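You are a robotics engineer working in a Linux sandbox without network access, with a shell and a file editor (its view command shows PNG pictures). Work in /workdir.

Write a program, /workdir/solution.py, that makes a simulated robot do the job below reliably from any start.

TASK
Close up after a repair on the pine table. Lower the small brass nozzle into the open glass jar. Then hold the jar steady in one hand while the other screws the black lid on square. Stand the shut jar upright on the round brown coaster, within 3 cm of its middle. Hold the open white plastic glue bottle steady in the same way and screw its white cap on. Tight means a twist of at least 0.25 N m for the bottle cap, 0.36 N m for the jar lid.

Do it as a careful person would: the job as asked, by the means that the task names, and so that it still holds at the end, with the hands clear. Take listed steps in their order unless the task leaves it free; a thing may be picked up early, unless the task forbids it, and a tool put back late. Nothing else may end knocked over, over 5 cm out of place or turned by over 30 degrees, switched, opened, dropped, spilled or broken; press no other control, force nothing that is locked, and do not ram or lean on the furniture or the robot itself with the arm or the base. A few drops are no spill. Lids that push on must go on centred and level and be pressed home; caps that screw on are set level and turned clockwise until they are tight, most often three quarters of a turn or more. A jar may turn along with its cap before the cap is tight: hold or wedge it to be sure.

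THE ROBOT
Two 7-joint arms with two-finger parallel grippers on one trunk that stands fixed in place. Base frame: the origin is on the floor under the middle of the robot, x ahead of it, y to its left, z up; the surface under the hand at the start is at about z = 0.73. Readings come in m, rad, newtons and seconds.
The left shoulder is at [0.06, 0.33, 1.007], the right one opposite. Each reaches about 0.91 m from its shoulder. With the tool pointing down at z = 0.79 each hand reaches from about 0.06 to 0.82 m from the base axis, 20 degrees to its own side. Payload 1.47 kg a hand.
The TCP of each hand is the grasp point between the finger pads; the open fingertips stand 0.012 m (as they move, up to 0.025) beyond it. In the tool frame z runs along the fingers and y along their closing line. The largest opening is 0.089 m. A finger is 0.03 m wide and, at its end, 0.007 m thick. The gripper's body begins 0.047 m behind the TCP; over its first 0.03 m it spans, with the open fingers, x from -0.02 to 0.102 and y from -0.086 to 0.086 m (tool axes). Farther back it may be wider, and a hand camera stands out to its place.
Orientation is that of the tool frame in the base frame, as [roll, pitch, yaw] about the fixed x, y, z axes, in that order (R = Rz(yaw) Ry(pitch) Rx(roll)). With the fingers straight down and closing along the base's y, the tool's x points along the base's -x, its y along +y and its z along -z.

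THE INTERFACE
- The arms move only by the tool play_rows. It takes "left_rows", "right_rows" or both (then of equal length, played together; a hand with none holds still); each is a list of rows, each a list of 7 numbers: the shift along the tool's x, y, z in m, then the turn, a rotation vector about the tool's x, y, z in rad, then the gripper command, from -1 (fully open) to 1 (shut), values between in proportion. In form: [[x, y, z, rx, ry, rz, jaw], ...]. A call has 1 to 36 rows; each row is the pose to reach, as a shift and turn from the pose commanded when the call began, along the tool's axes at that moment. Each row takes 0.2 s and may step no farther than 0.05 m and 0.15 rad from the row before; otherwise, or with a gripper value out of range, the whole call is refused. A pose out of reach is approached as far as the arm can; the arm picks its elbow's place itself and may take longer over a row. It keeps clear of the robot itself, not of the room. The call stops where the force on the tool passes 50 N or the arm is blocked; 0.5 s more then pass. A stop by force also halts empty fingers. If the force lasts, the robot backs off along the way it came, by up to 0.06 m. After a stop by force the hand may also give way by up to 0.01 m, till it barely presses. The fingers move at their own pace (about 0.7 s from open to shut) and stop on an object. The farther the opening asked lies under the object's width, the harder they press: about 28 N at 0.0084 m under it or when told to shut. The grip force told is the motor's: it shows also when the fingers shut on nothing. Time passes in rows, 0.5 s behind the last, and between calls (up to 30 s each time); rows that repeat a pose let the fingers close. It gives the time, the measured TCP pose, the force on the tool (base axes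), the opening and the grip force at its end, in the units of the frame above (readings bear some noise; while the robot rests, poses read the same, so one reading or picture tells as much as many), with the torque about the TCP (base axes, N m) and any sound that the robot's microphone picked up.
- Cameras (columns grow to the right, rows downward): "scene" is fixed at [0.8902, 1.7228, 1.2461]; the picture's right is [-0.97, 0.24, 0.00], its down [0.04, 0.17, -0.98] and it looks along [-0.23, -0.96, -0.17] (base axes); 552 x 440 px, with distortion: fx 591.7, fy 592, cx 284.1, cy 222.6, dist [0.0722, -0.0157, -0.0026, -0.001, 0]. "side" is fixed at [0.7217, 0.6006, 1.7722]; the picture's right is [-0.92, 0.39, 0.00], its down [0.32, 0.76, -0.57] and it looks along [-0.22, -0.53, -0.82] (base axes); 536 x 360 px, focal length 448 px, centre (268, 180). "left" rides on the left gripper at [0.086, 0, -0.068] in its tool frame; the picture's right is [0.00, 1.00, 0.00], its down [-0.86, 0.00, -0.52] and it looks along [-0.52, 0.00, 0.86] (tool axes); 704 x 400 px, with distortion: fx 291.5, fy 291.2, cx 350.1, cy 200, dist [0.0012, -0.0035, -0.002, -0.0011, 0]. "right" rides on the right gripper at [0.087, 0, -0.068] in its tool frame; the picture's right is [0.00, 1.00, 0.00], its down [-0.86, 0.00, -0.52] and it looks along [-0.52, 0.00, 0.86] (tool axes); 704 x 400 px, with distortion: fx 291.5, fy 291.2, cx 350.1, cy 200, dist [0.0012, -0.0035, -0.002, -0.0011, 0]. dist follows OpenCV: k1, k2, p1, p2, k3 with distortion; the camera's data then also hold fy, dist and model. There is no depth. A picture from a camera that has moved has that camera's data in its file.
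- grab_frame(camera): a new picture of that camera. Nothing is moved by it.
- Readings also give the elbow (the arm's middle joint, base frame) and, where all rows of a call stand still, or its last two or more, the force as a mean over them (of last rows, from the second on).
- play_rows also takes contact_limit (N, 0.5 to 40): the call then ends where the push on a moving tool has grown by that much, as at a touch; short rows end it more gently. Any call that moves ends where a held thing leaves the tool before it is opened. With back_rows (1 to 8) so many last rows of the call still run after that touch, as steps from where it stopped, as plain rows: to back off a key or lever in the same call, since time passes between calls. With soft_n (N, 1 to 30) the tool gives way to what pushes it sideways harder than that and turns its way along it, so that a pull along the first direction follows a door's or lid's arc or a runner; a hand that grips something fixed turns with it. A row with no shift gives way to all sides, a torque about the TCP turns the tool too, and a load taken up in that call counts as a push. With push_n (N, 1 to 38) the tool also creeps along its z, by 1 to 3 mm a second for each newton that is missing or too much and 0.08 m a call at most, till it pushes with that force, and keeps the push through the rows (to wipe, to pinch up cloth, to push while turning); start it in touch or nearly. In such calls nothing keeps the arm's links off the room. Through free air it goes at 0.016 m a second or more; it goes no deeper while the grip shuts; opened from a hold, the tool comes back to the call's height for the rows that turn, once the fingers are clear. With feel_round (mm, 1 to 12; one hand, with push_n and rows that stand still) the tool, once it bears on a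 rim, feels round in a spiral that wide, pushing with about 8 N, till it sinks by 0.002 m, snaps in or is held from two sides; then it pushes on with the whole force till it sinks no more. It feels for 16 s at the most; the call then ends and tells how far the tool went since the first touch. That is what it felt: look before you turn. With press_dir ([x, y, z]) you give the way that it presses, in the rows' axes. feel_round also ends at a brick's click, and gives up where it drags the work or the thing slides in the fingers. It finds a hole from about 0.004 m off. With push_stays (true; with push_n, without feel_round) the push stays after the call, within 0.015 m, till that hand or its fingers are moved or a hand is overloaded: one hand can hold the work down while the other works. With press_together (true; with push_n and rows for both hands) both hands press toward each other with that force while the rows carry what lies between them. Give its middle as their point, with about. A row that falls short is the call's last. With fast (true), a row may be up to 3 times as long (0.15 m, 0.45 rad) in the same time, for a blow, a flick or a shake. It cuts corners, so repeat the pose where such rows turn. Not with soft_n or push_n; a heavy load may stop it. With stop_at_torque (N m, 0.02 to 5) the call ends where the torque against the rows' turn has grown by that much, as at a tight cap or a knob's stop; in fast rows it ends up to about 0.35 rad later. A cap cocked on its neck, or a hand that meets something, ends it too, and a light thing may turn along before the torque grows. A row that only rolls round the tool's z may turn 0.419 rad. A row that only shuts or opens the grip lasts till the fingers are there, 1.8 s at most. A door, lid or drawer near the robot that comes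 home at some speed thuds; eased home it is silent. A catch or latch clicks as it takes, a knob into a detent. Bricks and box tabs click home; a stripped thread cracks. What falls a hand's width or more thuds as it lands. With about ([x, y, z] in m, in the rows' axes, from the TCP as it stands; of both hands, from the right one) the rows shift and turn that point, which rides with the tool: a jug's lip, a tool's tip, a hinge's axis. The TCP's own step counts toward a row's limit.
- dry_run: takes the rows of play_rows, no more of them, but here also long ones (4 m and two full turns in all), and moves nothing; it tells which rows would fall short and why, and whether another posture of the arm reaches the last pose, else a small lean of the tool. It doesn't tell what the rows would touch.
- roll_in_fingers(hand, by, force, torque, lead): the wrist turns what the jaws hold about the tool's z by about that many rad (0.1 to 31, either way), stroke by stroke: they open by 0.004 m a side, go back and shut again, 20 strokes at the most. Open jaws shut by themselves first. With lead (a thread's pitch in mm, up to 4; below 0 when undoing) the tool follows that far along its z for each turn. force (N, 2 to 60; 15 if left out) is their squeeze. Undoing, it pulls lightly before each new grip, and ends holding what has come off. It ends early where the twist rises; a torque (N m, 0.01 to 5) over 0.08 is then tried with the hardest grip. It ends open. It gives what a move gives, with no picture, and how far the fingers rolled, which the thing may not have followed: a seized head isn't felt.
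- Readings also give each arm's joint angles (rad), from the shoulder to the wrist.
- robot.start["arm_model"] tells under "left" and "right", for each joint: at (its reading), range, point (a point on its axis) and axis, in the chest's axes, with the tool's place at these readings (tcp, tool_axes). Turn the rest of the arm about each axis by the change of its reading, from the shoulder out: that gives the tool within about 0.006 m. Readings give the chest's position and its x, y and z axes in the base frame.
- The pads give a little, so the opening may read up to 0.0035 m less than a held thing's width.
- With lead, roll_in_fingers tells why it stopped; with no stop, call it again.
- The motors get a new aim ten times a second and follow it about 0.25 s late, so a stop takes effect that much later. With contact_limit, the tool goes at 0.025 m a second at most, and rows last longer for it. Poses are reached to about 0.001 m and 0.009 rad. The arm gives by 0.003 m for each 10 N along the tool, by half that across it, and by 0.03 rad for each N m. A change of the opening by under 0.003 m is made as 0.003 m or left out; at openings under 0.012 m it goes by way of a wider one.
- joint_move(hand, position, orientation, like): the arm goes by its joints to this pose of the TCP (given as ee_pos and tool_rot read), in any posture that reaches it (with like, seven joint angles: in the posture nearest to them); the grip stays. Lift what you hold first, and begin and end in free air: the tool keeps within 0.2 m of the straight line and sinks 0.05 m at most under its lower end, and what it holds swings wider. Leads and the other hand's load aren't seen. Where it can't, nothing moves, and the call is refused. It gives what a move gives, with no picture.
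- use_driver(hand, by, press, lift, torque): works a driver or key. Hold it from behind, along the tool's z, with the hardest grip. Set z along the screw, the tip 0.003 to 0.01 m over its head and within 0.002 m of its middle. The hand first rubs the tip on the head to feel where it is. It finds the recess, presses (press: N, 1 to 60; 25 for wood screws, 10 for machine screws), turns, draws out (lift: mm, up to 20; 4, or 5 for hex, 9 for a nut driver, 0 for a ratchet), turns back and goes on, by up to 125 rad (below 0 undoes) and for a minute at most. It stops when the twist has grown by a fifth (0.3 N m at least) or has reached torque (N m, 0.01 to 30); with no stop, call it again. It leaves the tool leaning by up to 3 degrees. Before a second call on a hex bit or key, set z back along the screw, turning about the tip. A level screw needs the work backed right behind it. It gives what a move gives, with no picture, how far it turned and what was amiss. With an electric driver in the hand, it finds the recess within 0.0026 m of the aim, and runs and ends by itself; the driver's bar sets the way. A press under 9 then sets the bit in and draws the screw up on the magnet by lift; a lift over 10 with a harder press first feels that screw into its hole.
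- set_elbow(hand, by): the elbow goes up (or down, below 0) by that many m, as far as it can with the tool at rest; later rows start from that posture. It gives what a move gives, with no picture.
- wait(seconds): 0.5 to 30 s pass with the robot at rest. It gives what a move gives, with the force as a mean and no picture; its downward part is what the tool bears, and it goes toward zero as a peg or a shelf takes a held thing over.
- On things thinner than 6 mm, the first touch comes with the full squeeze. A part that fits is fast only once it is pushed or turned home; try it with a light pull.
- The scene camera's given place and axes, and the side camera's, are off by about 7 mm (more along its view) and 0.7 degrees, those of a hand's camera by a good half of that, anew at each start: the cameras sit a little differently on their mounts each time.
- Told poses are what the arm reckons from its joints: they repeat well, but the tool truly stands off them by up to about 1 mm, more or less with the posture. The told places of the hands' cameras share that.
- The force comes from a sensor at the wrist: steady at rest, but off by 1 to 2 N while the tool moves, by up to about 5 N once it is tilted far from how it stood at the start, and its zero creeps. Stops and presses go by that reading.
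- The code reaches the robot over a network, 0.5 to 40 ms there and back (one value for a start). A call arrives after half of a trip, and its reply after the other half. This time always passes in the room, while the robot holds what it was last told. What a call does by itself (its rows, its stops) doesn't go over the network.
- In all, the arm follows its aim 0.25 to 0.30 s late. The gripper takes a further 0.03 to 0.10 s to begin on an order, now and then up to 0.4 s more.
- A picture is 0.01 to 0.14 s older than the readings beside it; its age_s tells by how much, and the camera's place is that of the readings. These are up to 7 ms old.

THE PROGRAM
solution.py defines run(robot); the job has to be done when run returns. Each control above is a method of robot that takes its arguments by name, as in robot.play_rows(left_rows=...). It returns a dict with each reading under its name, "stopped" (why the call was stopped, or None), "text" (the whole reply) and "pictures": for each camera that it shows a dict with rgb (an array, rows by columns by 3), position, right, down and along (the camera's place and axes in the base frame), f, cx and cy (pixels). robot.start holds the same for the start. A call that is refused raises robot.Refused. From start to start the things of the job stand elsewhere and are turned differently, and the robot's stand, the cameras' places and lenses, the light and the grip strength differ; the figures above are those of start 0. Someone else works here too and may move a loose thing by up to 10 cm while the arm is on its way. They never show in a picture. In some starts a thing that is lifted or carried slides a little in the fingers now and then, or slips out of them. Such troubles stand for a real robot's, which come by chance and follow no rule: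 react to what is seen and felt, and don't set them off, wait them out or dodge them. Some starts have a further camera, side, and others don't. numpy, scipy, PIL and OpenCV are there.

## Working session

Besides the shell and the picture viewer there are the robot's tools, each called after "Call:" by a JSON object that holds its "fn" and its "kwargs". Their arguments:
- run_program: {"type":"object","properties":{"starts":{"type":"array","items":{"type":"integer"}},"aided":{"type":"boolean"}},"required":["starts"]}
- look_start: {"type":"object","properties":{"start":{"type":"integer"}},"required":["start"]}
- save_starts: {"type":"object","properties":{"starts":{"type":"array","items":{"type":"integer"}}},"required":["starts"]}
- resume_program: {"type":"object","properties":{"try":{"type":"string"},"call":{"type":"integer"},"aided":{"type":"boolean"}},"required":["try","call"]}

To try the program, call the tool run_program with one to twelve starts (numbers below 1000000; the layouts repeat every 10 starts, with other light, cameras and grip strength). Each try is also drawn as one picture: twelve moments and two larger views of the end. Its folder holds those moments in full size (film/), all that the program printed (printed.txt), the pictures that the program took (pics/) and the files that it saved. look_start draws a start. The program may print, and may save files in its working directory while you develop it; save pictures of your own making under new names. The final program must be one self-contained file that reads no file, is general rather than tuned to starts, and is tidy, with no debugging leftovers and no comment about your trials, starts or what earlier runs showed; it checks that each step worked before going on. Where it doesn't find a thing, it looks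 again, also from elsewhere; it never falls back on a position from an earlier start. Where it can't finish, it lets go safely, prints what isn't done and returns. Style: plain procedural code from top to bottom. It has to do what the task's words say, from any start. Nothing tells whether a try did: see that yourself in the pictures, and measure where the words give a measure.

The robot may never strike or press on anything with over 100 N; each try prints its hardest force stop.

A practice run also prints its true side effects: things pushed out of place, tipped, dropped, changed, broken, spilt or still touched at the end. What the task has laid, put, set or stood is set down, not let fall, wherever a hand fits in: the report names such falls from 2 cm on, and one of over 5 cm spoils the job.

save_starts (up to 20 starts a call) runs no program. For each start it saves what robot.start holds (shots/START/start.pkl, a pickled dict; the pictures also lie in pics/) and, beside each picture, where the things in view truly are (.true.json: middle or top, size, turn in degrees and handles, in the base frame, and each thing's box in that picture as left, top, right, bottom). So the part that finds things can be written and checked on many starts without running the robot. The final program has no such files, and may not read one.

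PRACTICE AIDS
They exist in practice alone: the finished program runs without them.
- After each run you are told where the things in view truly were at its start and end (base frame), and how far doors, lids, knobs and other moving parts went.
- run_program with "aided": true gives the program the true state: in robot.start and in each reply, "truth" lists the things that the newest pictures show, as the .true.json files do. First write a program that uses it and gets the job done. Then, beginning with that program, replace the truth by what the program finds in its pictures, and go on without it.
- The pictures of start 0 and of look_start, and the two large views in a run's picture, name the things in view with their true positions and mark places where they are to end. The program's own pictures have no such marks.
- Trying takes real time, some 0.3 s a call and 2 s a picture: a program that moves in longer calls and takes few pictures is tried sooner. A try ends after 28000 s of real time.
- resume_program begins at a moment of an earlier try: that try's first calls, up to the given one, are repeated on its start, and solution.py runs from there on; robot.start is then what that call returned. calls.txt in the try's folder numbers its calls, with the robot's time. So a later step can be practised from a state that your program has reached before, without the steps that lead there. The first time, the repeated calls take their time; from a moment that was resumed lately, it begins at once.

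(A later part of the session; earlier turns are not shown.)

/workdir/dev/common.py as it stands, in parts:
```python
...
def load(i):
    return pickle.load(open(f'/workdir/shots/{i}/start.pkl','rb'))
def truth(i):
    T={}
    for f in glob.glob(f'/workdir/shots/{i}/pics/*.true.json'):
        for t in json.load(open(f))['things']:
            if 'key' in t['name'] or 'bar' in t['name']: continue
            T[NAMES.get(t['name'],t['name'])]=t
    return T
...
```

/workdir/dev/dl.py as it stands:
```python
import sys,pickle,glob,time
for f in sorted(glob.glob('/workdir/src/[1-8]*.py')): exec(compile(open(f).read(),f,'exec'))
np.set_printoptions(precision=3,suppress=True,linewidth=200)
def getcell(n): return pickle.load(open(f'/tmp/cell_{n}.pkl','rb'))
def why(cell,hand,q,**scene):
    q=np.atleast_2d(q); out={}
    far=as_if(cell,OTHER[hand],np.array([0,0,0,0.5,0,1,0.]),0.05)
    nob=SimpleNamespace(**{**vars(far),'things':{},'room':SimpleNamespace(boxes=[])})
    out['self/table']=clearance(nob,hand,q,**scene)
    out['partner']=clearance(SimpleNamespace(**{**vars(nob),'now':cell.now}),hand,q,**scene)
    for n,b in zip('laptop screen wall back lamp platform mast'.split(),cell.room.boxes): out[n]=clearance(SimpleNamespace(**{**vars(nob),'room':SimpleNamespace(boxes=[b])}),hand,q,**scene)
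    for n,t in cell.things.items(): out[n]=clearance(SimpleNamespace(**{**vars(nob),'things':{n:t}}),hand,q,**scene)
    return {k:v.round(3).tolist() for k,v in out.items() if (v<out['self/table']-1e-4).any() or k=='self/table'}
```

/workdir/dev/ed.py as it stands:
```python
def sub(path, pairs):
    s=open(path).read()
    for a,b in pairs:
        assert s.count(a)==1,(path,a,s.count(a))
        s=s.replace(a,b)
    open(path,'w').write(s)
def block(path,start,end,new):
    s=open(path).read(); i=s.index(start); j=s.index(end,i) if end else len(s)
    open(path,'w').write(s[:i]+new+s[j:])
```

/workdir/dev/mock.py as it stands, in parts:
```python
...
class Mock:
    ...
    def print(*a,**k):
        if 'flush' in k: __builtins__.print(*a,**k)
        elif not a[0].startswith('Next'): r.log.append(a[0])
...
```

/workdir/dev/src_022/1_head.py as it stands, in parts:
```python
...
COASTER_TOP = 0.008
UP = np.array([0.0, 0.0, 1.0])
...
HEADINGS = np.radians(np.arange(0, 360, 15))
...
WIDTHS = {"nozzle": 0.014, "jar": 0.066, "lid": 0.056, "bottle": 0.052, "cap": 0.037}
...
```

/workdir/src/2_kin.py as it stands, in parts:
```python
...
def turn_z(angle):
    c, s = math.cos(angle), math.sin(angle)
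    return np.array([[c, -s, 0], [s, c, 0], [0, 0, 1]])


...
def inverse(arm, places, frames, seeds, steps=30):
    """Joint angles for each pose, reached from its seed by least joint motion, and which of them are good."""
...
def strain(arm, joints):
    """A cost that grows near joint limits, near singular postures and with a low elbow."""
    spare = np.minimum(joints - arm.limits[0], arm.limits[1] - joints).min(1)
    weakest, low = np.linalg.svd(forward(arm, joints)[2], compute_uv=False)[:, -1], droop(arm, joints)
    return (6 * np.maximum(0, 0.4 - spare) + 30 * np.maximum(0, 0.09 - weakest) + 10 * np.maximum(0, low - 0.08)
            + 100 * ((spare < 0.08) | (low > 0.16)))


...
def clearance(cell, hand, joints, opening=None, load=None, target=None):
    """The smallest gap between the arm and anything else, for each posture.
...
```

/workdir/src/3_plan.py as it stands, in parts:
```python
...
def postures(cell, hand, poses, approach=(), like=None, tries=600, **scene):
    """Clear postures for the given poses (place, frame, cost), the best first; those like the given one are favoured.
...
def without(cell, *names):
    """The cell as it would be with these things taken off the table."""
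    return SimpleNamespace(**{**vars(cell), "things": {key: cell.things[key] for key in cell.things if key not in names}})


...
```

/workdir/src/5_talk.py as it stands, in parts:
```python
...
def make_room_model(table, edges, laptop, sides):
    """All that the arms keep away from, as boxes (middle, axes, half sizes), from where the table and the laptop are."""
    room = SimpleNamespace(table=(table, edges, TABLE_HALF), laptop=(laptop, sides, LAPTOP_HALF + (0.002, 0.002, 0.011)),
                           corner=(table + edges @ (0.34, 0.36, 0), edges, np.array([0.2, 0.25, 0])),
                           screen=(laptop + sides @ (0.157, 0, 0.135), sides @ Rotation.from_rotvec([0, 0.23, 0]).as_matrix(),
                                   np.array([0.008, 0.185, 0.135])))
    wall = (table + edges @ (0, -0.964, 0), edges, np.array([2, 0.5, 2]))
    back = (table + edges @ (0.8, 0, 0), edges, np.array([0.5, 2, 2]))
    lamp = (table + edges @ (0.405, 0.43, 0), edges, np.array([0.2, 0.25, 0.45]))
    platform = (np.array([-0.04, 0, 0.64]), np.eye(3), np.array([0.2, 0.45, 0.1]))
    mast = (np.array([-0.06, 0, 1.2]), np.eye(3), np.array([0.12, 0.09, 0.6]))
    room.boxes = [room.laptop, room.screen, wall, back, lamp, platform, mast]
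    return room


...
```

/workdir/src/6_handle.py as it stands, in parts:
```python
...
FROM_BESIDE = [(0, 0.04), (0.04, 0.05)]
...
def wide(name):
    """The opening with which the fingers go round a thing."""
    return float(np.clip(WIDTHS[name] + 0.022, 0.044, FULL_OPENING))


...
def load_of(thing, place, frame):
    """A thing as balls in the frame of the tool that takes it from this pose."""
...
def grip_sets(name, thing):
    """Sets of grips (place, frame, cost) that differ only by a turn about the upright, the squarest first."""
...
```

```bash
cd /workdir && python - <<'E'
exec(open('/workdir/dev/dl.py').read())
c=getcell('24_0'); print({n:t.foot for n,t in c.things.items()})
name='jar'; thing=c.things[name]; middle=c.things['coaster'].foot+COASTER_TOP*UP
goals=[(middle,0)]+[(middle+turn_z(h)@(0.012,0,0),1.5) for h in HEADINGS[::4]]
hand='right'
for grips in grip_sets(name,thing):
    picks=postures(c,hand,grips,FROM_BESIDE,tries=1300,opening=wide(name),target=name)
    place,frame,_=grips[0]
    poses=[(foot+turn_z(h)@(place-thing.foot),turn_z(h)@frame,cost) for foot,cost in goals for h in HEADINGS]
    puts=postures(without(c,name),hand,poses,[FROM_BESIDE[0],(0,.07)],None,2000,opening=WIDTHS[name]+.012,load=load_of(thing,place,frame),target='coaster')
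    print(len(picks),sorted({p.index*15 for p in picks}),len(puts),sorted({p.index%24*15 for p in puts}))
    pl,fr,_=map(np.array,zip(*poses)); idx=np.arange(3000)%len(pl)
    q,ok=inverse(c.arms[hand],pl[idx],fr[idx],0.8*c.random.uniform(*c.arms[hand].limits,(3000,7)))
    print(' ik',ok.sum(),'strain ok',(strain(c.arms[hand],q[ok])<50).sum() if ok.any() else 0)
    if ok.any():
        g=clearance(without(c,name),hand,q[ok],opening=.078,load=load_of(thing,place,frame),target='coaster'); k=np.argsort(-g)[:3]; print(' gaps',g[k],strain(c.arms[hand],q[ok][k]),why(without(c,name),hand,q[ok][k],opening=.078,load=load_of(thing,place,frame),target='coaster'))
E
```

```text
{'jar': array([ 0.438, -0.209,  0.73 ]), 'bottle': array([0.267, 0.13 , 0.73 ]), 'coaster': array([ 0.883, -0.369,  0.73 ]), 'cap': array([0.307, 0.197, 0.73 ])}
13 [np.int64(60), np.int64(75), np.int64(90), np.int64(105), np.int64(120)] 0 []
 ik 244 strain ok 165
 gaps [-0.003 -0.003 -0.003] [1.46  0.879 0.76 ] {'self/table': [0.017, 0.017, 0.017], 'back': [-0.003, -0.003, -0.003]}
53 [np.int64(0), np.int64(15), np.int64(30), np.int64(45), np.int64(60), np.int64(75), np.int64(90), np.int64(105), np.int64(120), np.int64(135), np.int64(150), np.int64(165), np.int64(330)] 0 []
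 ik 340 strain ok 279
 gaps [-0.003 -0.003 -0.003] [0.398 0.346 0.   ] {'self/table': [0.046, 0.054, 0.054], 'wall': [0.045, 0.003, 0.003], 'back': [-0.003, -0.003, -0.003]}
79 [np.int64(0), np.int64(15), np.int64(30), np.int64(45), np.int64(60), np.int64(75), np.int64(90), np.int64(105), np.int64(120), np.int64(135), np.int64(150), np.int64(180), np.int64(210), np.int64(240), np.int64(255), np.int64(270), np.int64(285), np.int64(300), np.int64(315), np.int64(330), np.int64(345)] 0 []
 ik 283 strain ok 253
 gaps [-0.003 -0.003 -0.003] [1.592 0.012 0.   ] {'self/table': [0.058, 0.058, 0.058], 'screen': [0.058, 0.058, 0.056], 'wall': [0.013, 0.016, 0.042], 'back': [-0.003, -0.003, -0.003]}
```

View /workdir/start0/pics/000_side.png

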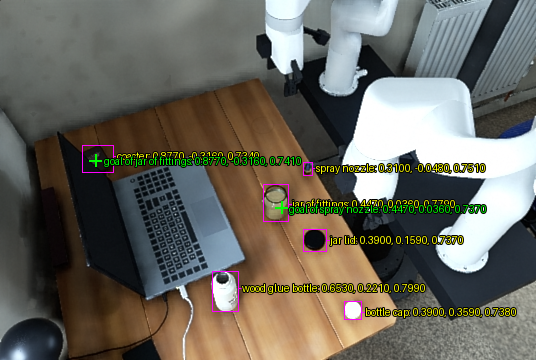

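View /workdir/start0/pics/000_scene.png

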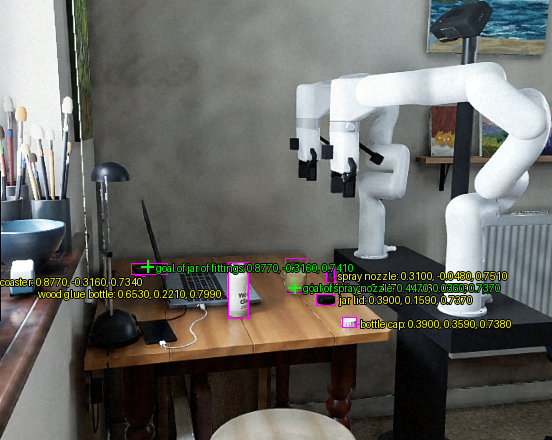

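```bash
cd /workdir && cat dev/roommodel.py | head -60; ls runs/022_start4 runs/022_start4/film; python - <<'E'
import sys; sys.path.insert(0,'dev')
from common import truth
for i in range(10):
    T={**truth(i),**truth(i+10)}
    print(i,{n:T[n]['centre'][:2] for n in ('coaster','bottle','nozzle')})
E
```

```text
def make_room_model(table_xy,table_turn,laptop_xy,laptop_turn):
    T,L=turn_z(table_turn),turn_z(laptop_turn); t,l=on_table(table_xy),on_table(laptop_xy); I=np.eye(3)
    laptop=(l,L,np.array([.13,.185,.019]))
    return SimpleNamespace(table=(t,T,np.array([.365,.45,0])),laptop=laptop,boxes=[(t+T@(0,-.45-.014-.5,0),T,np.array([2,.5,2])),(t+T@(.3+.5,0,0),T,np.array([.5,2,2])),laptop,
      (l+L@(.157,0,.135),L@Rotation.from_rotvec([0,0.23,0]).as_matrix(),np.array([.008,.185,.135])),
      (t+T@(.405,.43,0),T,np.array([.2,.25,.45])),
      (np.array([-0.04,0,0.64]),I,np.array([.2,.45,.1])),(np.array([-0.06,0,1.2]),I,np.array([.12,.09,.6]))])
runs/022_start4:
calls.txt
film
film.png
log.txt
pics
printed.txt
shots.pkl
solution.py

runs/022_start4/film:
00_0s.png
01_42s.png
02_90s.png
03_143s.png
04_234s.png
05_325s.png
06_480s.png
07_730s.png
08_997s.png
09_1282s.png
10_1501s.png
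11_1738s.png
0 {'coaster': [0.877, -0.316], 'bottle': [0.653, 0.221], 'nozzle': [0.31, -0.048]}
1 {'coaster': [0.684, -0.351], 'bottle': [0.592, 0.23], 'nozzle': [0.336, -0.254]}
2 {'coaster': [0.774, -0.378], 'bottle': [0.414, 0.219], 'nozzle': [0.522, -0.328]}
3 {'coaster': [0.642, -0.435], 'bottle': [0.345, 0.22], 'nozzle': [0.479, -0.368]}
4 {'coaster': [0.82, -0.385], 'bottle': [0.268, 0.131], 'nozzle': [0.265, -0.21]}
5 {'coaster': [0.691, -0.341], 'bottle': [0.395, 0.233], 'nozzle': [0.381, -0.231]}
6 {'coaster': [0.753, -0.354], 'bottle': [0.415, 0.183], 'nozzle': [0.328, 0.042]}
7 {'coaster': [0.875, -0.418], 'bottle': [0.483, 0.278], 'nozzle': [0.364, -0.121]}
8 {'coaster': [0.824, -0.292], 'bottle': [0.271, 0.102], 'nozzle': [0.423, -0.016]}
9 {'coaster': [0.873, -0.451], 'bottle': [0.51, 0.232], 'nozzle': [0.61, -0.467]}
```

```bash
cd /workdir && python - <<'E'
import json,numpy as np,cv2
im=cv2.imread('start0/pics/000_side.png'); im=((im/255.)**0.55*255).astype('u1')
cv2.imwrite('dev/a.png',cv2.resize(im[100:360,0:200],None,fx=4,fy=4,interpolation=cv2.INTER_CUBIC))
c=json.load(open('start0/pics/000_side.json')); print(c)
P=np.array(c['position']); A=np.array([c['right'],c['down'],c['along']])
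for u,v in [(42,190),(62,186),(72,236),(50,243),(33,143),(260,79)]:
    d=np.array([(u-268)/448,(v-180)/448,1])@A
    print(u,v,[(P+d*(z-P[2])/d[2]).round(3)[:2]-(0.65,-0.017) for z in (0.73,0.76)])
E
```

```text
{'position': [0.7217, 0.6006, 1.7722], 'right': [-0.9223, 0.3866, 0.0], 'down': [0.3172, 0.7567, -0.5717], 'along': [-0.221, -0.5272, -0.8205], 'f': 448.1, 'cx': 268.0, 'cy': 180.0, 'age_s': 0.024}
42 190 [array([ 0.386, -0.265]), array([ 0.377, -0.239])]
62 186 [array([ 0.333, -0.257]), array([ 0.325, -0.232])]
72 236 [array([ 0.331, -0.086]), array([ 0.324, -0.065])]
50 243 [array([ 0.387, -0.087]), array([ 0.378, -0.067])]
33 143 [array([ 0.391, -0.45 ]), array([ 0.381, -0.42 ])]
260 79 [array([-0.344, -0.444]), array([-0.332, -0.414])]
```

View /workdir/dev/a.png

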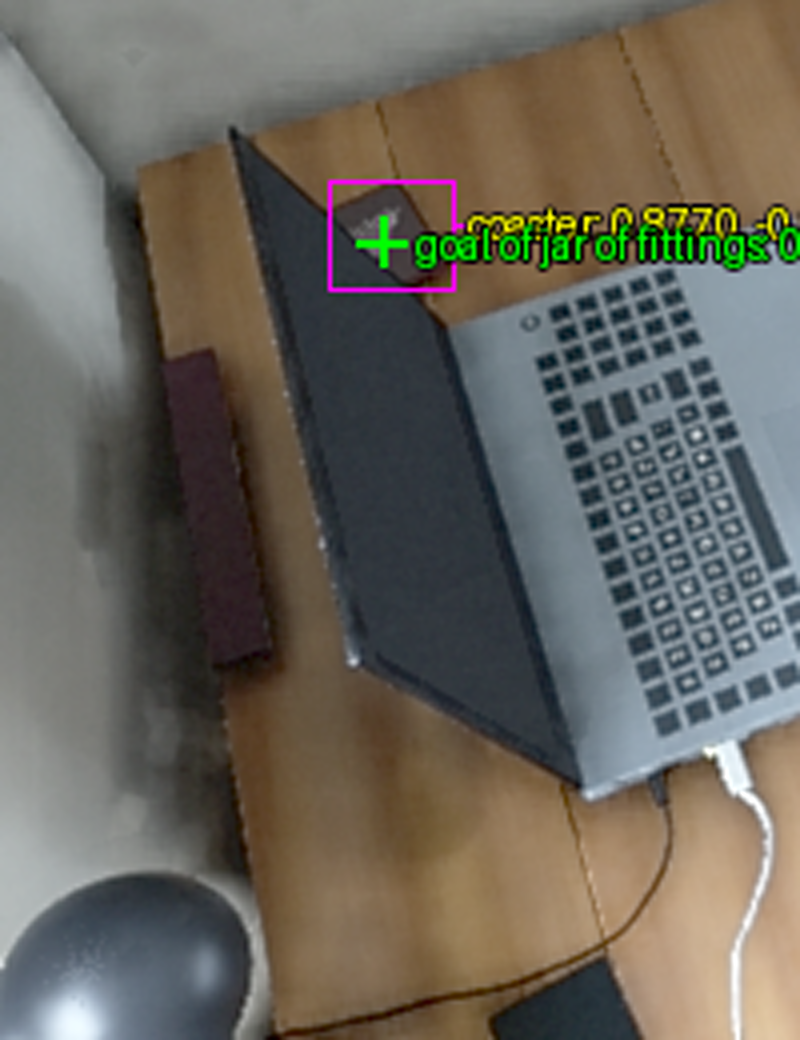

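```bash
cd /workdir && python - <<'E'
import sys; sys.path.insert(0,'dev')
from ed import sub, block
sub('src/5_talk.py',[('''    back = (table + edges @ (0.8, 0, 0), edges, np.array([0.5, 2, 2]))
''','''    back = (table + edges @ (0.86, 0, 0), edges, np.array([0.5, 2, 2]))
    case = (table + edges @ (0.335, -0.15, 0), edges, np.array([0.035, 0.11, 0.05]))
'''),('wall, back, lamp, platform','wall, back, case, lamp, platform')])
sub('dev/dl.py',[('back lamp','back case lamp')])
E
./build.sh log; cp solution.py /tmp/sol_log.py; mkdir -p /tmp/mk; 
nohup sh -c 'for i in 24 28 20 21 22 23 25 26 27 29 30 31 32 33 35 36 37 39 40 41 42 43 44 45 46 47 48 49; do OMP_NUM_THREADS=1 timeout 400 python dev/mock.py $i $i 2 || echo $i TIMEOUT; done' > /tmp/mk/j2.txt 2>&1 &
nohup sh -c 'for i in 100 101 102 103 104 105 106 107 108 109 110 111 112 113 114 115 116 117 118 119; do OMP_NUM_THREADS=1 timeout 400 python dev/mock.py $i $i 0 || echo $i TIMEOUT; done' > /tmp/mk/ly.txt 2>&1 &
sleep 200; cat /tmp/mk/*.txt
```

```text
24 OK  end sim 371s calls 207 pics 37 cpu 59s ['jar: right screws, stroke 1.53, hold heading -105', 'carry jar', 'bottle: left screws, stroke 2.10, hold heading 120'] [('coaster', array([ 0.884, -0.368])), ('lid', array([ 0.291, -0.067]))]
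28 OK  end sim 365s calls 202 pics 37 cpu 77s ['jar: right screws, stroke 1.72, hold heading -105', 'carry jar', 'bottle: left screws, stroke 2.10, hold heading 135'] [('bottle', array([0.322, 0.113])), ('nozzle', array([0.378, 0.066]))]
20 OK  end sim 365s calls 204 pics 37 cpu 37s ['jar: left screws, stroke 1.53, hold heading 150', 'carry jar', 'bottle: left screws, stroke 2.10, hold heading 0'] [('jar', array([0.377, 0.025])), ('nozzle', array([ 0.394, -0.054]))]
100 OK  end sim 369s calls 201 pics 37 cpu 33s ['jar: left screws, stroke 1.72, hold heading 120', 'carry jar', 'bottle: left screws, stroke 2.10, hold heading 15'] 
101 OK  end sim 366s calls 195 pics 36 cpu 34s ['jar: left screws, stroke 1.91, hold heading 135', 'carry jar', 'bottle: left screws, stroke 2.10, hold heading 15'] 
102 OK  end sim 368s calls 194 pics 36 cpu 41s ['jar: left screws, stroke 1.91, hold heading 165', 'carry jar', 'bottle: left screws, stroke 2.10, hold heading 120'] 
103 OK  end sim 342s calls 185 pics 36 cpu 30s ['jar: right screws, stroke 1.91, hold heading -120', 'carry jar', 'bottle: right screws, stroke 2.10, hold heading -90'] 
```

Call:
{"fn": "run_program", "kwargs": {"starts": [10,11,12,13,14,15,16,17,18,19], "aided": true}}

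```text
start 10: the program ran to its end; ended at 699 s after 401 calls; force stops 0; side effects: none; picture: runs/024_start10/film.png
truly, at the start (base frame, m): spray nozzle middle [0.31, -0.048, 0.751], turned -103.0 degrees; jar of fittings middle [0.447, 0.036, 0.779], turned 4.0 degrees; coaster middle [0.877, -0.316, 0.734], turned 12.0 degrees; wood glue bottle middle [0.653, 0.221, 0.799], turned -136.0 degrees; jar lid middle [0.39, 0.159, 0.737], turned -90.0 degrees; bottle cap middle [0.39, 0.359, 0.738], turned -90.0 degrees
truly, at the end (base frame, m): spray nozzle middle [0.885, -0.311, 0.75], turned 173.0 degrees; jar of fittings middle [0.888, -0.315, 0.787], turned -86.0 degrees; coaster middle [0.877, -0.316, 0.734], turned 12.0 degrees; wood glue bottle middle [0.653, 0.22, 0.799], turned -136.0 degrees
truly, parts that move: laptop z key slides from 0 (shut) to 2 (open) mm: -0 at the start, -0 to -0 on the way, -0 at the end; laptop x key slides from 0 (shut) to 2 (open) mm: -0 at the start, -0 to -0 on the way, -0 at the end; laptop c key slides from 0 (shut) to 2 (open) mm: -0 at the start, -0 to -0 on the way, -0 at the end; laptop a key slides from 0 (shut) to 2 (open) mm: -0 at the start, -0 to -0 on the way, -0 at the end; laptop s key slides from 0 (shut) to 2 (open) mm: -0 at the start, -0 to -0 on the way, -0 at the end; laptop v key slides from 0 (shut) to 2 (open) mm: -0 at the start, -0 to -0 on the way, -0 at the end; laptop space bar slides from 0 (shut) to 2 (open) mm: -0 at the start, -0 to -0 on the way, -0 at the end; laptop d key slides from 0 (shut) to 2 (open) mm: -0 at the start, -0 to -0 on the way, -0 at the end
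Setback: the nozzle slipped out of the right hand.
Next: screw the lid on the jar.
      FEEL ['the left tool went since the first touch: [0.0015, 0.0032, -0.0013]', 'stopped in row 8 (left hand): it sank and bears again, or is held from two sides; the commanded pose is now the meas
Setback: the lid stayed 0.007 m above its seat.
Next: screw the lid on the jar.
      FEEL ['the left tool went since the first touch: [-0.0015, 0.0009, -0.0083]', 'stopped in row 8 (left hand): it sank and bears again, or is held from two sides; the commanded pose is now the mea
[421] screw jar ->  cpu 0.1 p=[0.4445, 0.0353, 0.8422] F=[-0.2, -1.2, -0.2] Tz=0.51 o=0.056 
Next: screw the cap on the bottle.
      FEEL ['the left tool went since the first touch: [0.0001, -0.0014, -0.0094]', 'stopped in row 8 (left hand): it sank and bears again, or is held from two sides; the commanded pose is now the mea
[656] screw bottle ->  cpu 0.1 p=[0.6544, 0.2175, 0.8852] F=[-0.6, -1.0, 0.1] Tz=0.36 o=0.0367

start 11: the program ran to its end; ended at 517 s after 310 calls; force stops 0; side effects: none; picture: runs/024_start11/film.png
truly, at the start (base frame, m): spray nozzle middle [0.336, -0.254, 0.751], turned 76.0 degrees; jar of fittings middle [0.402, -0.032, 0.779], turned -110.0 degrees; coaster middle [0.684, -0.351, 0.734], turned -48.0 degrees; wood glue bottle middle [0.592, 0.23, 0.799], turned 42.0 degrees; jar lid middle [0.34, 0.109, 0.737], turned -90.0 degrees; bottle cap middle [0.34, 0.309, 0.738], turned -90.0 degrees; laptop slash key middle [0.648, -0.083, 0.747], slid to -0.0 (shut 0.0, open 0.002); laptop stop key middle [0.647, -0.064, 0.747], slid to -0.0 (shut 0.0, open 0.002); laptop comma key middle [0.647, -0.045, 0.747], slid to -0.0 (shut 0.0, open 0.002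); laptop enter key middle [0.667, -0.109, 0.747], slid to -0.0 (shut 0.0, open 0.002); laptop semicolon key middle [0.667, -0.078, 0.747], slid to -0.0 (shut 0.0, open 0.002); laptop space bar middle [0.627, 0.003, 0.747], slid to -0.0 (shut 0.0, open 0.002); laptop m key middle [0.647, -0.026, 0.747], slid to -0.0 (shut 0.0, open 0.002); laptop l key middle [0.666, -0.059, 0.747], slid to -0.0 (shut 0.0, open 0.002); laptop n key middle [0.646, -0.007, 0.747], slid to -0.0 (shut 0.0, open 0.002); laptop k key middle [0.666, -0.04, 0.747], slid to -0.0 (shut 0.0, open 0.002)
truly, at the end (base frame, m): spray nozzle middle [0.684, -0.349, 0.763], turned 26.0 degrees; jar of fittings middle [0.684, -0.35, 0.787], turned 155.0 degrees; coaster middle [0.684, -0.351, 0.734], turned -48.0 degrees; wood glue bottle middle [0.592, 0.231, 0.799], turned 42.0 degrees; jar lid middle [0.684, -0.35, 0.832], turned -85.0 degrees; bottle cap middle [0.592, 0.231, 0.864], turned -5.0 degrees
truly, parts that move: laptop slash key slides from 0 (shut) to 2 (open) mm: -0 at the start, -0 to -0 on the way, -0 at the end; laptop stop key slides from 0 (shut) to 2 (open) mm: -0 at the start, -0 to -0 on the way, -0 at the end; laptop comma key slides from 0 (shut) to 2 (open) mm: -0 at the start, -0 to -0 on the way, -0 at the end; laptop enter key slides from 0 (shut) to 2 (open) mm: -0 at the start, -0 to -0 on the way, -0 at the end; laptop semicolon key slides from 0 (shut) to 2 (open) mm: -0 at the start, -0 to -0 on the way, -0 at the end; laptop space bar slides from 0 (shut) to 2 (open) mm: -0 at the start, -0 to -0 on the way, -0 at the end; laptop m key slides from 0 (shut) to 2 (open) mm: -0 at the start, -0 to -0 on the way, -0 at the end; laptop l key slides from 0 (shut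) to 2 (open) mm: -0 at the start, -0 to -0 on the way, -0 at the end
Next: screw the lid on the jar.
      FEEL ['the left tool went since the first touch: [-0.0012, 0.0025, -0.0081]', 'stopped in row 8 (left hand): it sank and bears again, or is held from two sides; the commanded pose is now the mea
[251] screw jar ->  cpu 0.2 p=[0.4017, -0.0318, 0.8423] F=[-0.3, -0.1, 0.1] Tz=0.55 o=0.056 
Next: screw the cap on the bottle.
      FEEL ['the left tool went since the first touch: [0.0003, 0.003, -0.0095]', 'stopped in row 8 (left hand): it sank and bears again, or is held from two sides; the commanded pose is now the measu
[473] screw bottle ->  cpu 0.1 p=[0.5937, 0.2311, 0.8853] F=[-0.5, -0.5, 0.1] Tz=0.37 o=0.0364

start 12: the program ran to its end; ended at 497 s after 311 calls; force stops 0; side effects: none; picture: runs/024_start12/film.png
truly, at the start (base frame, m): spray nozzle middle [0.522, -0.328, 0.751], turned 75.0 degrees; jar of fittings middle [0.35, -0.053, 0.779], turned 160.0 degrees; coaster middle [0.774, -0.378, 0.734], turned -144.0 degrees; wood glue bottle middle [0.414, 0.219, 0.799], turned -18.0 degrees; jar lid middle [0.34, 0.065, 0.737], turned -90.0 degrees; bottle cap middle [0.34, 0.265, 0.738], turned -90.0 degrees; laptop slash key middle [0.648, -0.083, 0.747], slid to -0.0 (shut 0.0, open 0.002); laptop enter key middle [0.667, -0.109, 0.747], slid to -0.0 (shut 0.0, open 0.002); laptop stop key middle [0.647, -0.064, 0.747], slid to -0.0 (shut 0.0, open 0.002); laptop semicolon key middle [0.667, -0.078, 0.747], slid to -0.0 (shut 0.0, open 0.002); laptop comma key middle [0.647, -0.045, 0.747], slid to -0.0 (shut 0.0, open 0.002); laptop l key middle [0.666, -0.059, 0.747], slid to -0.0 (shut 0.0, open 0.002); laptop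 m key middle [0.647, -0.026, 0.747], slid to -0.0 (shut 0.0, open 0.002); laptop space bar middle [0.627, 0.002, 0.747], slid to -0.0 (shut 0.0, open 0.002); laptop p key middle [0.686, -0.073, 0.747], slid to -0.0 (shut 0.0, open 0.002); laptop k key middle [0.666, -0.04, 0.747], slid to -0.0 (shut 0.0, open 0.002)
truly, at the end (base frame, m): spray nozzle middle [0.76, -0.375, 0.763], turned 133.0 degrees; jar of fittings middle [0.776, -0.378, 0.787], turned 174.0 degrees; coaster middle [0.774, -0.378, 0.734], turned -144.0 degrees; wood glue bottle middle [0.413, 0.219, 0.799], turned -20.0 degrees; bottle cap middle [0.413, 0.219, 0.864], turned -49.0 degrees
truly, parts that move: laptop slash key slides from 0 (shut) to 2 (open) mm: -0 at the start, -0 to -0 on the way, -0 at the end; laptop enter key slides from 0 (shut) to 2 (open) mm: -0 at the start, -0 to -0 on the way, -0 at the end; laptop stop key slides from 0 (shut) to 2 (open) mm: -0 at the start, -0 to -0 on the way, -0 at the end; laptop semicolon key slides from 0 (shut) to 2 (open) mm: -0 at the start, -0 to -0 on the way, -0 at the end; laptop comma key slides from 0 (shut) to 2 (open) mm: -0 at the start, -0 to -0 on the way, -0 at the end; laptop l key slides from 0 (shut) to 2 (open) mm: -0 at the start, -0 to -0 on the way, -0 at the end; laptop m key slides from 0 (shut) to 2 (open) mm: -0 at the start, -0 to -0 on the way, -0 at the end; laptop space bar slides from 0 (shut) to 2 (open) mm: -0 at the start, -0 to -0 on the way, -0 at the end
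Next: screw the lid on the jar.
[240] screw jar ->  cpu 0.2 p=[0.3488, -0.0533, 0.8424] F=[2.1, -0.2, 0.5] Tz=0.49 o=0.0555 
Next: screw the cap on the bottle.
[455] screw bottle ->  cpu 0.1 p=[0.4123, 0.2199, 0.8852] F=[-0.1, -0.4, -0.2] Tz=0.36 o=0.0365

start 13: the program ran to its end; ended at 466 s after 291 calls; force stops 0; side effects: none; picture: runs/024_start13/film.png
truly, at the start (base frame, m): spray nozzle middle [0.479, -0.368, 0.751], turned -122.0 degrees; jar of fittings middle [0.375, -0.143, 0.779], turned -176.0 degrees; coaster middle [0.642, -0.435, 0.734], turned -42.0 degrees; wood glue bottle middle [0.345, 0.22, 0.799], turned 33.0 degrees; laptop z key middle [0.595, 0.038, 0.747], slid to -0.0 (shut 0.0, open 0.002); bottle cap middle [0.212, 0.15, 0.738], turned -90.0 degrees; laptop x key middle [0.595, 0.019, 0.747], slid to -0.0 (shut 0.0, open 0.002); jar lid middle [0.212, -0.05, 0.737], turned -90.0 degrees; laptop c key middle [0.595, 0.0, 0.747], slid to -0.0 (shut 0.0, open 0.002); laptop space bar middle [0.577, -0.047, 0.747], slid to -0.0 (shut 0.0, open 0.002); laptop v key middle [0.596, -0.019, 0.747], slid to -0.0 (shut 0.0, open 0.002); laptop a key middle [0.614, 0.043, 0.747], slid to -0.0 (shut 0.0, open 0.002); laptop b key middle [0.596, -0.038, 0.747], slid to -0.0 (shut 0.0, open 0.002); laptop s key middle [0.614, 0.024, 0.747], slid to -0.0 (shut 0.0, open 0.002); laptop d key middle [0.614, 0.005, 0.747], slid to -0.0 (shut 0.0, open 0.002); laptop n key middle [0.596, -0.057, 0.747], slid to -0.0 (shut 0.0, open 0.002)
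truly, at the end (base frame, m): spray nozzle middle [0.648, -0.451, 0.763], turned -68.0 degrees; jar of fittings middle [0.644, -0.437, 0.787], turned -145.0 degrees; coaster middle [0.642, -0.435, 0.734], turned -42.0 degrees; wood glue bottle middle [0.344, 0.22, 0.799], turned 33.0 degrees; bottle cap middle [0.344, 0.22, 0.864], turned -4.0 degrees; jar lid middle [0.644, -0.437, 0.832], turned -33.0 degrees
truly, parts that move: laptop z key slides from 0 (shut) to 2 (open) mm: -0 at the start, -0 to -0 on the way, -0 at the end; laptop x key slides from 0 (shut) to 2 (open) mm: -0 at the start, -0 to -0 on the way, -0 at the end; laptop c key slides from 0 (shut) to 2 (open) mm: -0 at the start, -0 to -0 on the way, -0 at the end; laptop space bar slides from 0 (shut) to 2 (open) mm: -0 at the start, -0 to -0 on the way, -0 at the end; laptop v key slides from 0 (shut) to 2 (open) mm: -0 at the start, -0 to -0 on the way, -0 at the end; laptop a key slides from 0 (shut) to 2 (open) mm: -0 at the start, -0 to -0 on the way, -0 at the end; laptop b key slides from 0 (shut) to 2 (open) mm: -0 at the start, -0 to -0 on the way, -0 at the end; laptop s key slides from 0 (shut) to 2 (open) mm: -0 at the start, -0 to -0 on the way, -0 at the end
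Next: screw the lid on the jar.
[229] screw jar ->  cpu 0.1 p=[0.3744, -0.1437, 0.8418] F=[-0.5, 0.2, 0.9] Tz=0.54 o=0.0555 
Next: screw the cap on the bottle.
[432] screw bottle ->  cpu 0.1 p=[0.3438, 0.2191, 0.8846] F=[0.5, 0.4, 0.5] Tz=0.37 o=0.0369

start 14: the program ran to its end; ended at 608 s after 346 calls; force stops 0; side effects: none; picture: runs/024_start14/film.png
truly, at the start (base frame, m): spray nozzle middle [0.265, -0.21, 0.751], turned 150.0 degrees; jar of fittings middle [0.439, -0.212, 0.779], turned 108.0 degrees; coaster middle [0.82, -0.385, 0.734], turned 165.0 degrees; wood glue bottle middle [0.268, 0.131, 0.799], turned -12.0 degrees; jar lid middle [0.305, 0.0, 0.737], turned -90.0 degrees; bottle cap middle [0.305, 0.2, 0.738], turned -90.0 degrees; laptop space bar middle [0.627, 0.003, 0.747], slid to -0.0 (shut 0.0, open 0.002); laptop x key middle [0.645, 0.069, 0.747], slid to -0.0 (shut 0.0, open 0.002); laptop z key middle [0.645, 0.088, 0.747], slid to -0.0 (shut 0.0, open 0.002); laptop c key middle [0.645, 0.05, 0.747], slid to -0.0 (shut 0.0, open 0.002); laptop v key middle [0.646, 0.031, 0.747], slid to -0.0 (shut 0.0, open 0.002); laptop b key middle [0.646, 0.012, 0.747], slid to -0.0 (shut 0.0, open 0.002); laptop n key middle [0.646, -0.007, 0.747], slid to -0.0 (shut 0.0, open 0.002); laptop m key middle [0.647, -0.026, 0.747], slid to -0.0 (shut 0.0, open 0.002); laptop s key middle [0.664, 0.074, 0.747], slid to -0.0 (shut 0.0, open 0.002); laptop d key middle [0.664, 0.055, 0.747], slid to -0.0 (shut 0.0, open 0.002)
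truly, at the end (base frame, m): spray nozzle middle [0.804, -0.388, 0.763], turned -160.0 degrees; jar of fittings middle [0.821, -0.385, 0.787], turned 151.0 degrees; coaster middle [0.82, -0.385, 0.734], turned 165.0 degrees; wood glue bottle middle [0.268, 0.131, 0.799], turned -12.0 degrees; bottle cap middle [0.268, 0.131, 0.864], turned -95.0 degrees
truly, parts that move: laptop space bar slides from 0 (shut) to 2 (open) mm: -0 at the start, -0 to -0 on the way, -0 at the end; laptop x key slides from 0 (shut) to 2 (open) mm: -0 at the start, -0 to -0 on the way, -0 at the end; laptop z key slides from 0 (shut) to 2 (open) mm: -0 at the start, -0 to -0 on the way, -0 at the end; laptop c key slides from 0 (shut) to 2 (open) mm: -0 at the start, -0 to -0 on the way, -0 at the end; laptop v key slides from 0 (shut) to 2 (open) mm: -0 at the start, -0 to -0 on the way, -0 at the end; laptop b key slides from 0 (shut) to 2 (open) mm: -0 at the start, -0 to -0 on the way, -0 at the end; laptop n key slides from 0 (shut) to 2 (open) mm: -0 at the start, -0 to -0 on the way, -0 at the end; laptop m key slides from 0 (shut) to 2 (open) mm: -0 at the start, -0 to -0 on the way, -0 at the end
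Next: screw the lid on the jar.
      FEEL ['the right tool went since the first touch: [0.002, -0.0009, -0.0075]', 'stopped in row 8 (right hand): it sank and bears again, or is held from two sides; the commanded pose is now the me
[257] screw jar ->  cpu 0.2 p=[0.4405, -0.2117, 0.842] F=[-1.0, -0.2, 0.1] Tz=0.49 o=0.0556 
Next: screw the cap on the bottle.
Setback: the cap cannot be fetched.
Next: screw the cap on the bottle.
[564] screw bottle ->  cpu 0.1 p=[0.2679, 0.1301, 0.8851] F=[-0.2, -0.5, -0.2] Tz=0.37 o=0.0364

start 15: the program ran to its end; ended at 495 s after 313 calls; force stops 0; side effects: none; picture: runs/024_start15/film.png
truly, at the start (base frame, m): spray nozzle middle [0.381, -0.231, 0.751], turned -125.0 degrees; jar of fittings middle [0.373, -0.065, 0.779], turned 120.0 degrees; coaster middle [0.691, -0.341, 0.734], turned 9.0 degrees; wood glue bottle middle [0.395, 0.233, 0.799], turned 119.0 degrees; laptop slash key middle [0.598, -0.083, 0.747], slid to -0.0 (shut 0.0, open 0.002); laptop stop key middle [0.597, -0.064, 0.747], slid to -0.0 (shut 0.0, open 0.002); laptop enter key middle [0.617, -0.109, 0.747], slid to -0.0 (shut 0.0, open 0.002); laptop comma key middle [0.597, -0.045, 0.747], slid to -0.0 (shut 0.0, open 0.002); laptop semicolon key middle [0.617, -0.078, 0.747], slid to -0.0 (shut 0.0, open 0.002); laptop l key middle [0.616, -0.059, 0.747], slid to -0.0 (shut 0.0, open 0.002); laptop m key middle [0.597, -0.026, 0.747], slid to -0.0 (shut 0.0, open 0.002); laptop space bar middle [0.577, 0.003, 0.747], slid to -0.0 (shut 0.0, open 0.002); laptop k key middle [0.616, -0.04, 0.747], slid to -0.0 (shut 0.0, open 0.002); jar lid middle [0.29, 0.149, 0.737], turned -90.0 degrees; laptop p key middle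 [0.636, -0.072, 0.747], slid to -0.0 (shut 0.0, open 0.002); laptop middle [0.605, -0.037, 0.738], turned -89.0 degrees
truly, at the end (base frame, m): spray nozzle middle [0.691, -0.34, 0.763], turned 151.0 degrees; jar of fittings middle [0.691, -0.341, 0.787], turned 15.0 degrees; coaster middle [0.691, -0.341, 0.734], turned 9.0 degrees; wood glue bottle middle [0.395, 0.233, 0.799], turned 119.0 degrees; bottle cap middle [0.395, 0.233, 0.864], turned -19.0 degrees; jar lid middle [0.691, -0.341, 0.832], turned -110.0 degrees
truly, parts that move: laptop slash key slides from 0 (shut) to 2 (open) mm: -0 at the start, -0 to -0 on the way, -0 at the end; laptop stop key slides from 0 (shut) to 2 (open) mm: -0 at the start, -0 to -0 on the way, -0 at the end; laptop enter key slides from 0 (shut) to 2 (open) mm: -0 at the start, -0 to -0 on the way, -0 at the end; laptop comma key slides from 0 (shut) to 2 (open) mm: -0 at the start, -0 to -0 on the way, -0 at the end; laptop semicolon key slides from 0 (shut) to 2 (open) mm: -0 at the start, -0 to -0 on the way, -0 at the end; laptop l key slides from 0 (shut) to 2 (open) mm: -0 at the start, -0 to -0 on the way, -0 at the end; laptop m key slides from 0 (shut) to 2 (open) mm: -0 at the start, -0 to -0 on the way, -0 at the end; laptop space bar slides from 0 (shut) to 2 (open) mm: -0 at the start, -0 to -0 on the way, -0 at the end
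Next: screw the lid on the jar.
[238] screw jar ->  cpu 0.2 p=[0.3728, -0.0663, 0.8432] F=[0.7, 2.4, 0.4] Tz=0.51 o=0.056 
Next: screw the cap on the bottle.
      FEEL ['the left tool went since the first touch: [-0.0006, -0.0019, -0.0093]', 'stopped in row 8 (left hand): it sank and bears again, or is held from two sides; the commanded pose is now the me
[458] screw bottle ->  cpu 0.1 p=[0.3945, 0.2325, 0.8851] F=[-0.8, -0.2, -0.2] Tz=0.35 o=0.0364

start 16: the program ran to its end; ended at 508 s after 306 calls; force stops 0; side effects: none; picture: runs/024_start16/film.png
truly, at the start (base frame, m): spray nozzle middle [0.328, 0.042, 0.751], turned 119.0 degrees; jar of fittings middle [0.436, -0.122, 0.779], turned -67.0 degrees; coaster middle [0.753, -0.354, 0.734], turned 88.0 degrees; wood glue bottle middle [0.415, 0.183, 0.799], turned -25.0 degrees; jar lid middle [0.34, 0.153, 0.737], turned -90.0 degrees; bottle cap middle [0.34, 0.353, 0.738], turned -90.0 degrees
truly, at the end (base frame, m): spray nozzle middle [0.744, -0.343, 0.763], turned 95.0 degrees; jar of fittings middle [0.755, -0.355, 0.787], turned -54.0 degrees; coaster middle [0.753, -0.354, 0.734], turned 88.0 degrees; wood glue bottle middle [0.416, 0.183, 0.799], turned -26.0 degrees; bottle cap middle [0.416, 0.183, 0.864], turned 0.0 degrees; jar lid middle [0.755, -0.355, 0.832], turned -6.0 degrees
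truly, parts that move: laptop z key slides from 0 (shut) to 2 (open) mm: -0 at the start, -0 to -0 on the way, -0 at the end; laptop x key slides from 0 (shut) to 2 (open) mm: -0 at the start, -0 to -0 on the way, -0 at the end; laptop c key slides from 0 (shut) to 2 (open) mm: -0 at the start, -0 to -0 on the way, -0 at the end; laptop a key slides from 0 (shut) to 2 (open) mm: -0 at the start, -0 to -0 on the way, -0 at the end; laptop s key slides from 0 (shut) to 2 (open) mm: -0 at the start, -0 to -0 on the way, -0 at the end; laptop v key slides from 0 (shut) to 2 (open) mm: -0 at the start, -0 to -0 on the way, -0 at the end; laptop space bar slides from 0 (shut) to 2 (open) mm: -0 at the start, -0 to -0 on the way, -0 at the end; laptop d key slides from 0 (shut) to 2 (open) mm: -0 at the start, -0 to -0 on the way, -0 at the end
Next: screw the lid on the jar.
[238] screw jar ->  cpu 0.1 p=[0.4377, -0.1211, 0.8423] F=[-0.7, -0.9, 0.0] Tz=0.49 o=0.0555 
Next: screw the cap on the bottle.
      FEEL ['the left tool went since the first touch: [-0.0017, 0.003, -0.0093]', 'stopped in row 8 (left hand): it sank and bears again, or is held from two sides; the commanded pose is now the meas
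[463] screw bottle ->  cpu 0.1 p=[0.4157, 0.1838, 0.8848] F=[0.0, -0.2, 0.5] Tz=0.35 o=0.0366

start 17: the program ran to its end; ended at 1658 s after 860 calls; force stops 0; side effects: none; picture: runs/024_start17/film.png
truly, at the start (base frame, m): spray nozzle middle [0.364, -0.121, 0.751], turned -97.0 degrees; jar of fittings middle [0.419, -0.228, 0.779], turned -17.0 degrees; coaster middle [0.875, -0.418, 0.734], turned -88.0 degrees; wood glue bottle middle [0.483, 0.278, 0.799], turned -30.0 degrees; jar lid middle [0.39, 0.08, 0.737], turned -90.0 degrees; bottle cap middle [0.39, 0.28, 0.738], turned -90.0 degrees
truly, at the end (base frame, m): 
truly, parts that move: laptop z key slides from 0 (shut) to 2 (open) mm: -0 at the start, -0 to -0 on the way, -0 at the end; laptop x key slides from 0 (shut) to 2 (open) mm: -0 at the start, -0 to -0 on the way, -0 at the end; laptop a key slides from 0 (shut) to 2 (open) mm: -0 at the start, -0 to -0 on the way, -0 at the end; laptop c key slides from 0 (shut) to 2 (open) mm: -0 at the start, -0 to -0 on the way, -0 at the end; laptop s key slides from 0 (shut) to 2 (open) mm: -0 at the start, -0 to -0 on the way, -0 at the end; laptop q key slides from 0 (shut) to 2 (open) mm: -0 at the start, -0 to -0 on the way, -0 at the end; laptop v key slides from 0 (shut) to 2 (open) mm: -0 at the start, -0 to -0 on the way, -0 at the end; laptop d key slides from 0 (shut) to 2 (open) mm: -0 at the start, -0 to -0 on the way, -0 at the end
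Next: screw the lid on the jar.
Next: screw the lid on the jar.
[318] screw jar -> !! cpu 0.1 p=[0.4196, -0.2272, 0.8428] F=[2.9, 0.2, -0.6] Tz=0.08 o=0.0486 
Setback: the right hand shut to 0.049 m, which is not the lid's width.
Next: screw the lid on the jar.
[405] screw jar -> !! cpu 0.0 p=[0.4184, -0.2287, 0.8436] F=[-2.7, -1.7, 1.0] Tz=-0.05 o=0.0502 
Setback: the right hand shut to 0.050 m, which is not the lid's width.
Next: screw the lid on the jar.
Setback: the jar was found somewhere else at every look.
Next: screw the lid on the jar.
Setback: the jar was found somewhere else at every look.
Next: screw the lid on the jar.
Setback: the jar was found somewhere else at every look.
Next: screw the lid on the jar.
Setback: the jar was found somewhere else at every look.
Next: screw the lid on the jar.
Setback: the jar was found somewhere else at every look.
Next: screw the lid on the jar.
Setback: the jar was found somewhere else at every look.
Next: screw the lid on the jar.
[1160] screw jar -> !! cpu 0.0 p=[0.4152, -0.2274, 0.8422] F=[0.3, -0.6, -0.1] Tz=0.05 o=0.0502 
Setback: the right hand shut to 0.050 m, which is not the lid's width.
Next: screw the lid on the jar.
Setback: the jar was found somewhere else at every look.
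Next: screw the lid on the jar.
Setback: the jar was found somewhere else at every look.
Next: screw the lid on the jar.
Setback: the jar was found somewhere else at every look.
Next: screw the lid on the jar.
Setback: the jar was found somewhere else at every look.
Next: screw the lid on the jar.
Setback: the jar was found somewhere else at every look.
Not done: screw the lid on the jar.
Not done: stand the jar on the coaster.
Not done: screw the cap on the bottle.

start 18: the program ran to its end; ended at 624 s after 336 calls; force stops 0; side effects: none; picture: runs/024_start18/film.png
truly, at the start (base frame, m): spray nozzle middle [0.423, -0.016, 0.751], turned 171.0 degrees; jar of fittings middle [0.462, -0.211, 0.779], turned -42.0 degrees; coaster middle [0.824, -0.292, 0.734], turned -83.0 degrees; wood glue bottle middle [0.271, 0.102, 0.799], turned -138.0 degrees; laptop z key middle [0.645, 0.088, 0.747], slid to -0.0 (shut 0.0, open 0.002); laptop x key middle [0.645, 0.069, 0.747], slid to -0.0 (shut 0.0, open 0.002); laptop c key middle [0.645, 0.05, 0.747], slid to -0.0 (shut 0.0, open 0.002); laptop space bar middle [0.627, 0.002, 0.747], slid to -0.0 (shut 0.0, open 0.002); laptop v key middle [0.646, 0.031, 0.747], slid to -0.0 (shut 0.0, open 0.002); laptop a key middle [0.664, 0.093, 0.747], slid to -0.0 (shut 0.0, open 0.002); laptop s key middle [0.664, 0.074, 0.747], slid to -0.0 (shut 0.0, open 0.002); laptop b key middle [0.646, 0.012, 0.747], slid to -0.0 (shut 0.0, open 0.002); laptop d key middle [0.664, 0.055, 0.747], slid to -0.0 (shut 0.0, open 0.002); laptop f key middle [0.665, 0.036, 0.747], slid to -0.0 (shut 0.0, open 0.002); laptop n key middle [0.646, -0.007, 0.747], slid to -0.0 (shut 0.0, open 0.002); laptop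 g key middle [0.665, 0.017, 0.747], slid to -0.0 (shut 0.0, open 0.002)
truly, at the end (base frame, m): spray nozzle middle [0.817, -0.307, 0.763], turned -150.0 degrees; jar of fittings middle [0.821, -0.302, 0.787], turned 22.0 degrees; coaster middle [0.824, -0.292, 0.734], turned -83.0 degrees; wood glue bottle middle [0.272, 0.102, 0.799], turned -139.0 degrees; bottle cap middle [0.272, 0.102, 0.864], turned -21.0 degrees
truly, parts that move: laptop z key slides from 0 (shut) to 2 (open) mm: -0 at the start, -0 to -0 on the way, -0 at the end; laptop x key slides from 0 (shut) to 2 (open) mm: -0 at the start, -0 to -0 on the way, -0 at the end; laptop c key slides from 0 (shut) to 2 (open) mm: -0 at the start, -0 to -0 on the way, -0 at the end; laptop space bar slides from 0 (shut) to 2 (open) mm: -0 at the start, -0 to -0 on the way, -0 at the end; laptop v key slides from 0 (shut) to 2 (open) mm: -0 at the start, -0 to -0 on the way, -0 at the end; laptop a key slides from 0 (shut) to 2 (open) mm: -0 at the start, -0 to -0 on the way, -0 at the end; laptop s key slides from 0 (shut) to 2 (open) mm: -0 at the start, -0 to -0 on the way, -0 at the end; laptop b key slides from 0 (shut) to 2 (open) mm: -0 at the start, -0 to -0 on the way, -0 at the end
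Next: screw the lid on the jar.
Setback: the lid cannot be fetched.
Next: screw the lid on the jar.
[357] screw jar ->  cpu 0.1 p=[0.4602, -0.2083, 0.8419] F=[0.4, -0.6, 0.5] Tz=0.51 o=0.056 
Next: screw the cap on the bottle.
      FEEL ['the left tool went since the first touch: [-0.0004, 0.0033, -0.0092]', 'stopped in row 8 (left hand): it sank and bears again, or is held from two sides; the commanded pose is now the mea
[578] screw bottle ->  cpu 0.1 p=[0.2717, 0.1027, 0.8859] F=[-0.1, -0.6, -0.4] Tz=0.4 o=0.0364

start 19: the program ran to its end; ended at 620 s after 341 calls; force stops 0; side effects: none; picture: runs/024_start19/film.png
truly, at the start (base frame, m): spray nozzle middle [0.61, -0.467, 0.751], turned 71.0 degrees; jar of fittings middle [0.333, -0.272, 0.779], turned -16.0 degrees; coaster middle [0.873, -0.451, 0.734], turned 136.0 degrees; wood glue bottle middle [0.51, 0.232, 0.799], turned -128.0 degrees; bottle cap middle [0.39, 0.089, 0.738], turned -90.0 degrees; jar lid middle [0.39, -0.111, 0.737], turned -90.0 degrees; laptop space bar middle [0.677, -0.048, 0.747], slid to -0.0 (shut 0.0, open 0.002); laptop z key middle [0.695, 0.038, 0.747], slid to -0.0 (shut 0.0, open 0.002); laptop x key middle [0.695, 0.019, 0.747], slid to -0.0 (shut 0.0, open 0.002); laptop c key middle [0.695, 0.0, 0.747], slid to -0.0 (shut 0.0, open 0.002); laptop v key middle [0.696, -0.019, 0.747], slid to -0.0 (shut 0.0, open 0.002); laptop b key middle [0.696, -0.038, 0.747], slid to -0.0 (shut 0.0, open 0.002); laptop n key middle [0.696, -0.057, 0.747], slid to -0.0 (shut 0.0, open 0.002); laptop s key middle [0.714, 0.024, 0.747], slid to -0.0 (shut 0.0, open 0.002); laptop a key middle [0.714, 0.043, 0.747], slid to -0.0 (shut 0.0, open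 0.002); laptop d key middle [0.714, 0.005, 0.747], slid to -0.0 (shut 0.0, open 0.002)
truly, at the end (base frame, m): spray nozzle middle [0.873, -0.465, 0.763], turned -90.0 degrees; jar of fittings middle [0.876, -0.46, 0.787], turned 105.0 degrees; coaster middle [0.873, -0.451, 0.734], turned 136.0 degrees; wood glue bottle middle [0.511, 0.232, 0.799], turned -128.0 degrees; bottle cap middle [0.511, 0.232, 0.864], turned 55.0 degrees
truly, parts that move: laptop space bar slides from 0 (shut) to 2 (open) mm: -0 at the start, -0 to -0 on the way, -0 at the end; laptop z key slides from 0 (shut) to 2 (open) mm: -0 at the start, -0 to -0 on the way, -0 at the end; laptop x key slides from 0 (shut) to 2 (open) mm: -0 at the start, -0 to -0 on the way, -0 at the end; laptop c key slides from 0 (shut) to 2 (open) mm: -0 at the start, -0 to -0 on the way, -0 at the end; laptop v key slides from 0 (shut) to 2 (open) mm: -0 at the start, -0 to -0 on the way, -0 at the end; laptop b key slides from 0 (shut) to 2 (open) mm: -0 at the start, -0 to -0 on the way, -0 at the end; laptop n key slides from 0 (shut) to 2 (open) mm: -0 at the start, -0 to -0 on the way, -0 at the end; laptop s key slides from 0 (shut) to 2 (open) mm: -0 at the start, -0 to -0 on the way, -0 at the end
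Next: screw the lid on the jar.
Next: screw the lid on the jar.
[373] screw jar ->  cpu 0.1 p=[0.332, -0.2723, 0.8421] F=[-0.2, -0.8, -0.5] Tz=0.48 o=0.0554 
Next: screw the cap on the bottle.
[581] screw bottle ->  cpu 0.1 p=[0.5103, 0.2331, 0.886] F=[0.6, 0.1, -0.2] Tz=0.38 o=0.0367
```

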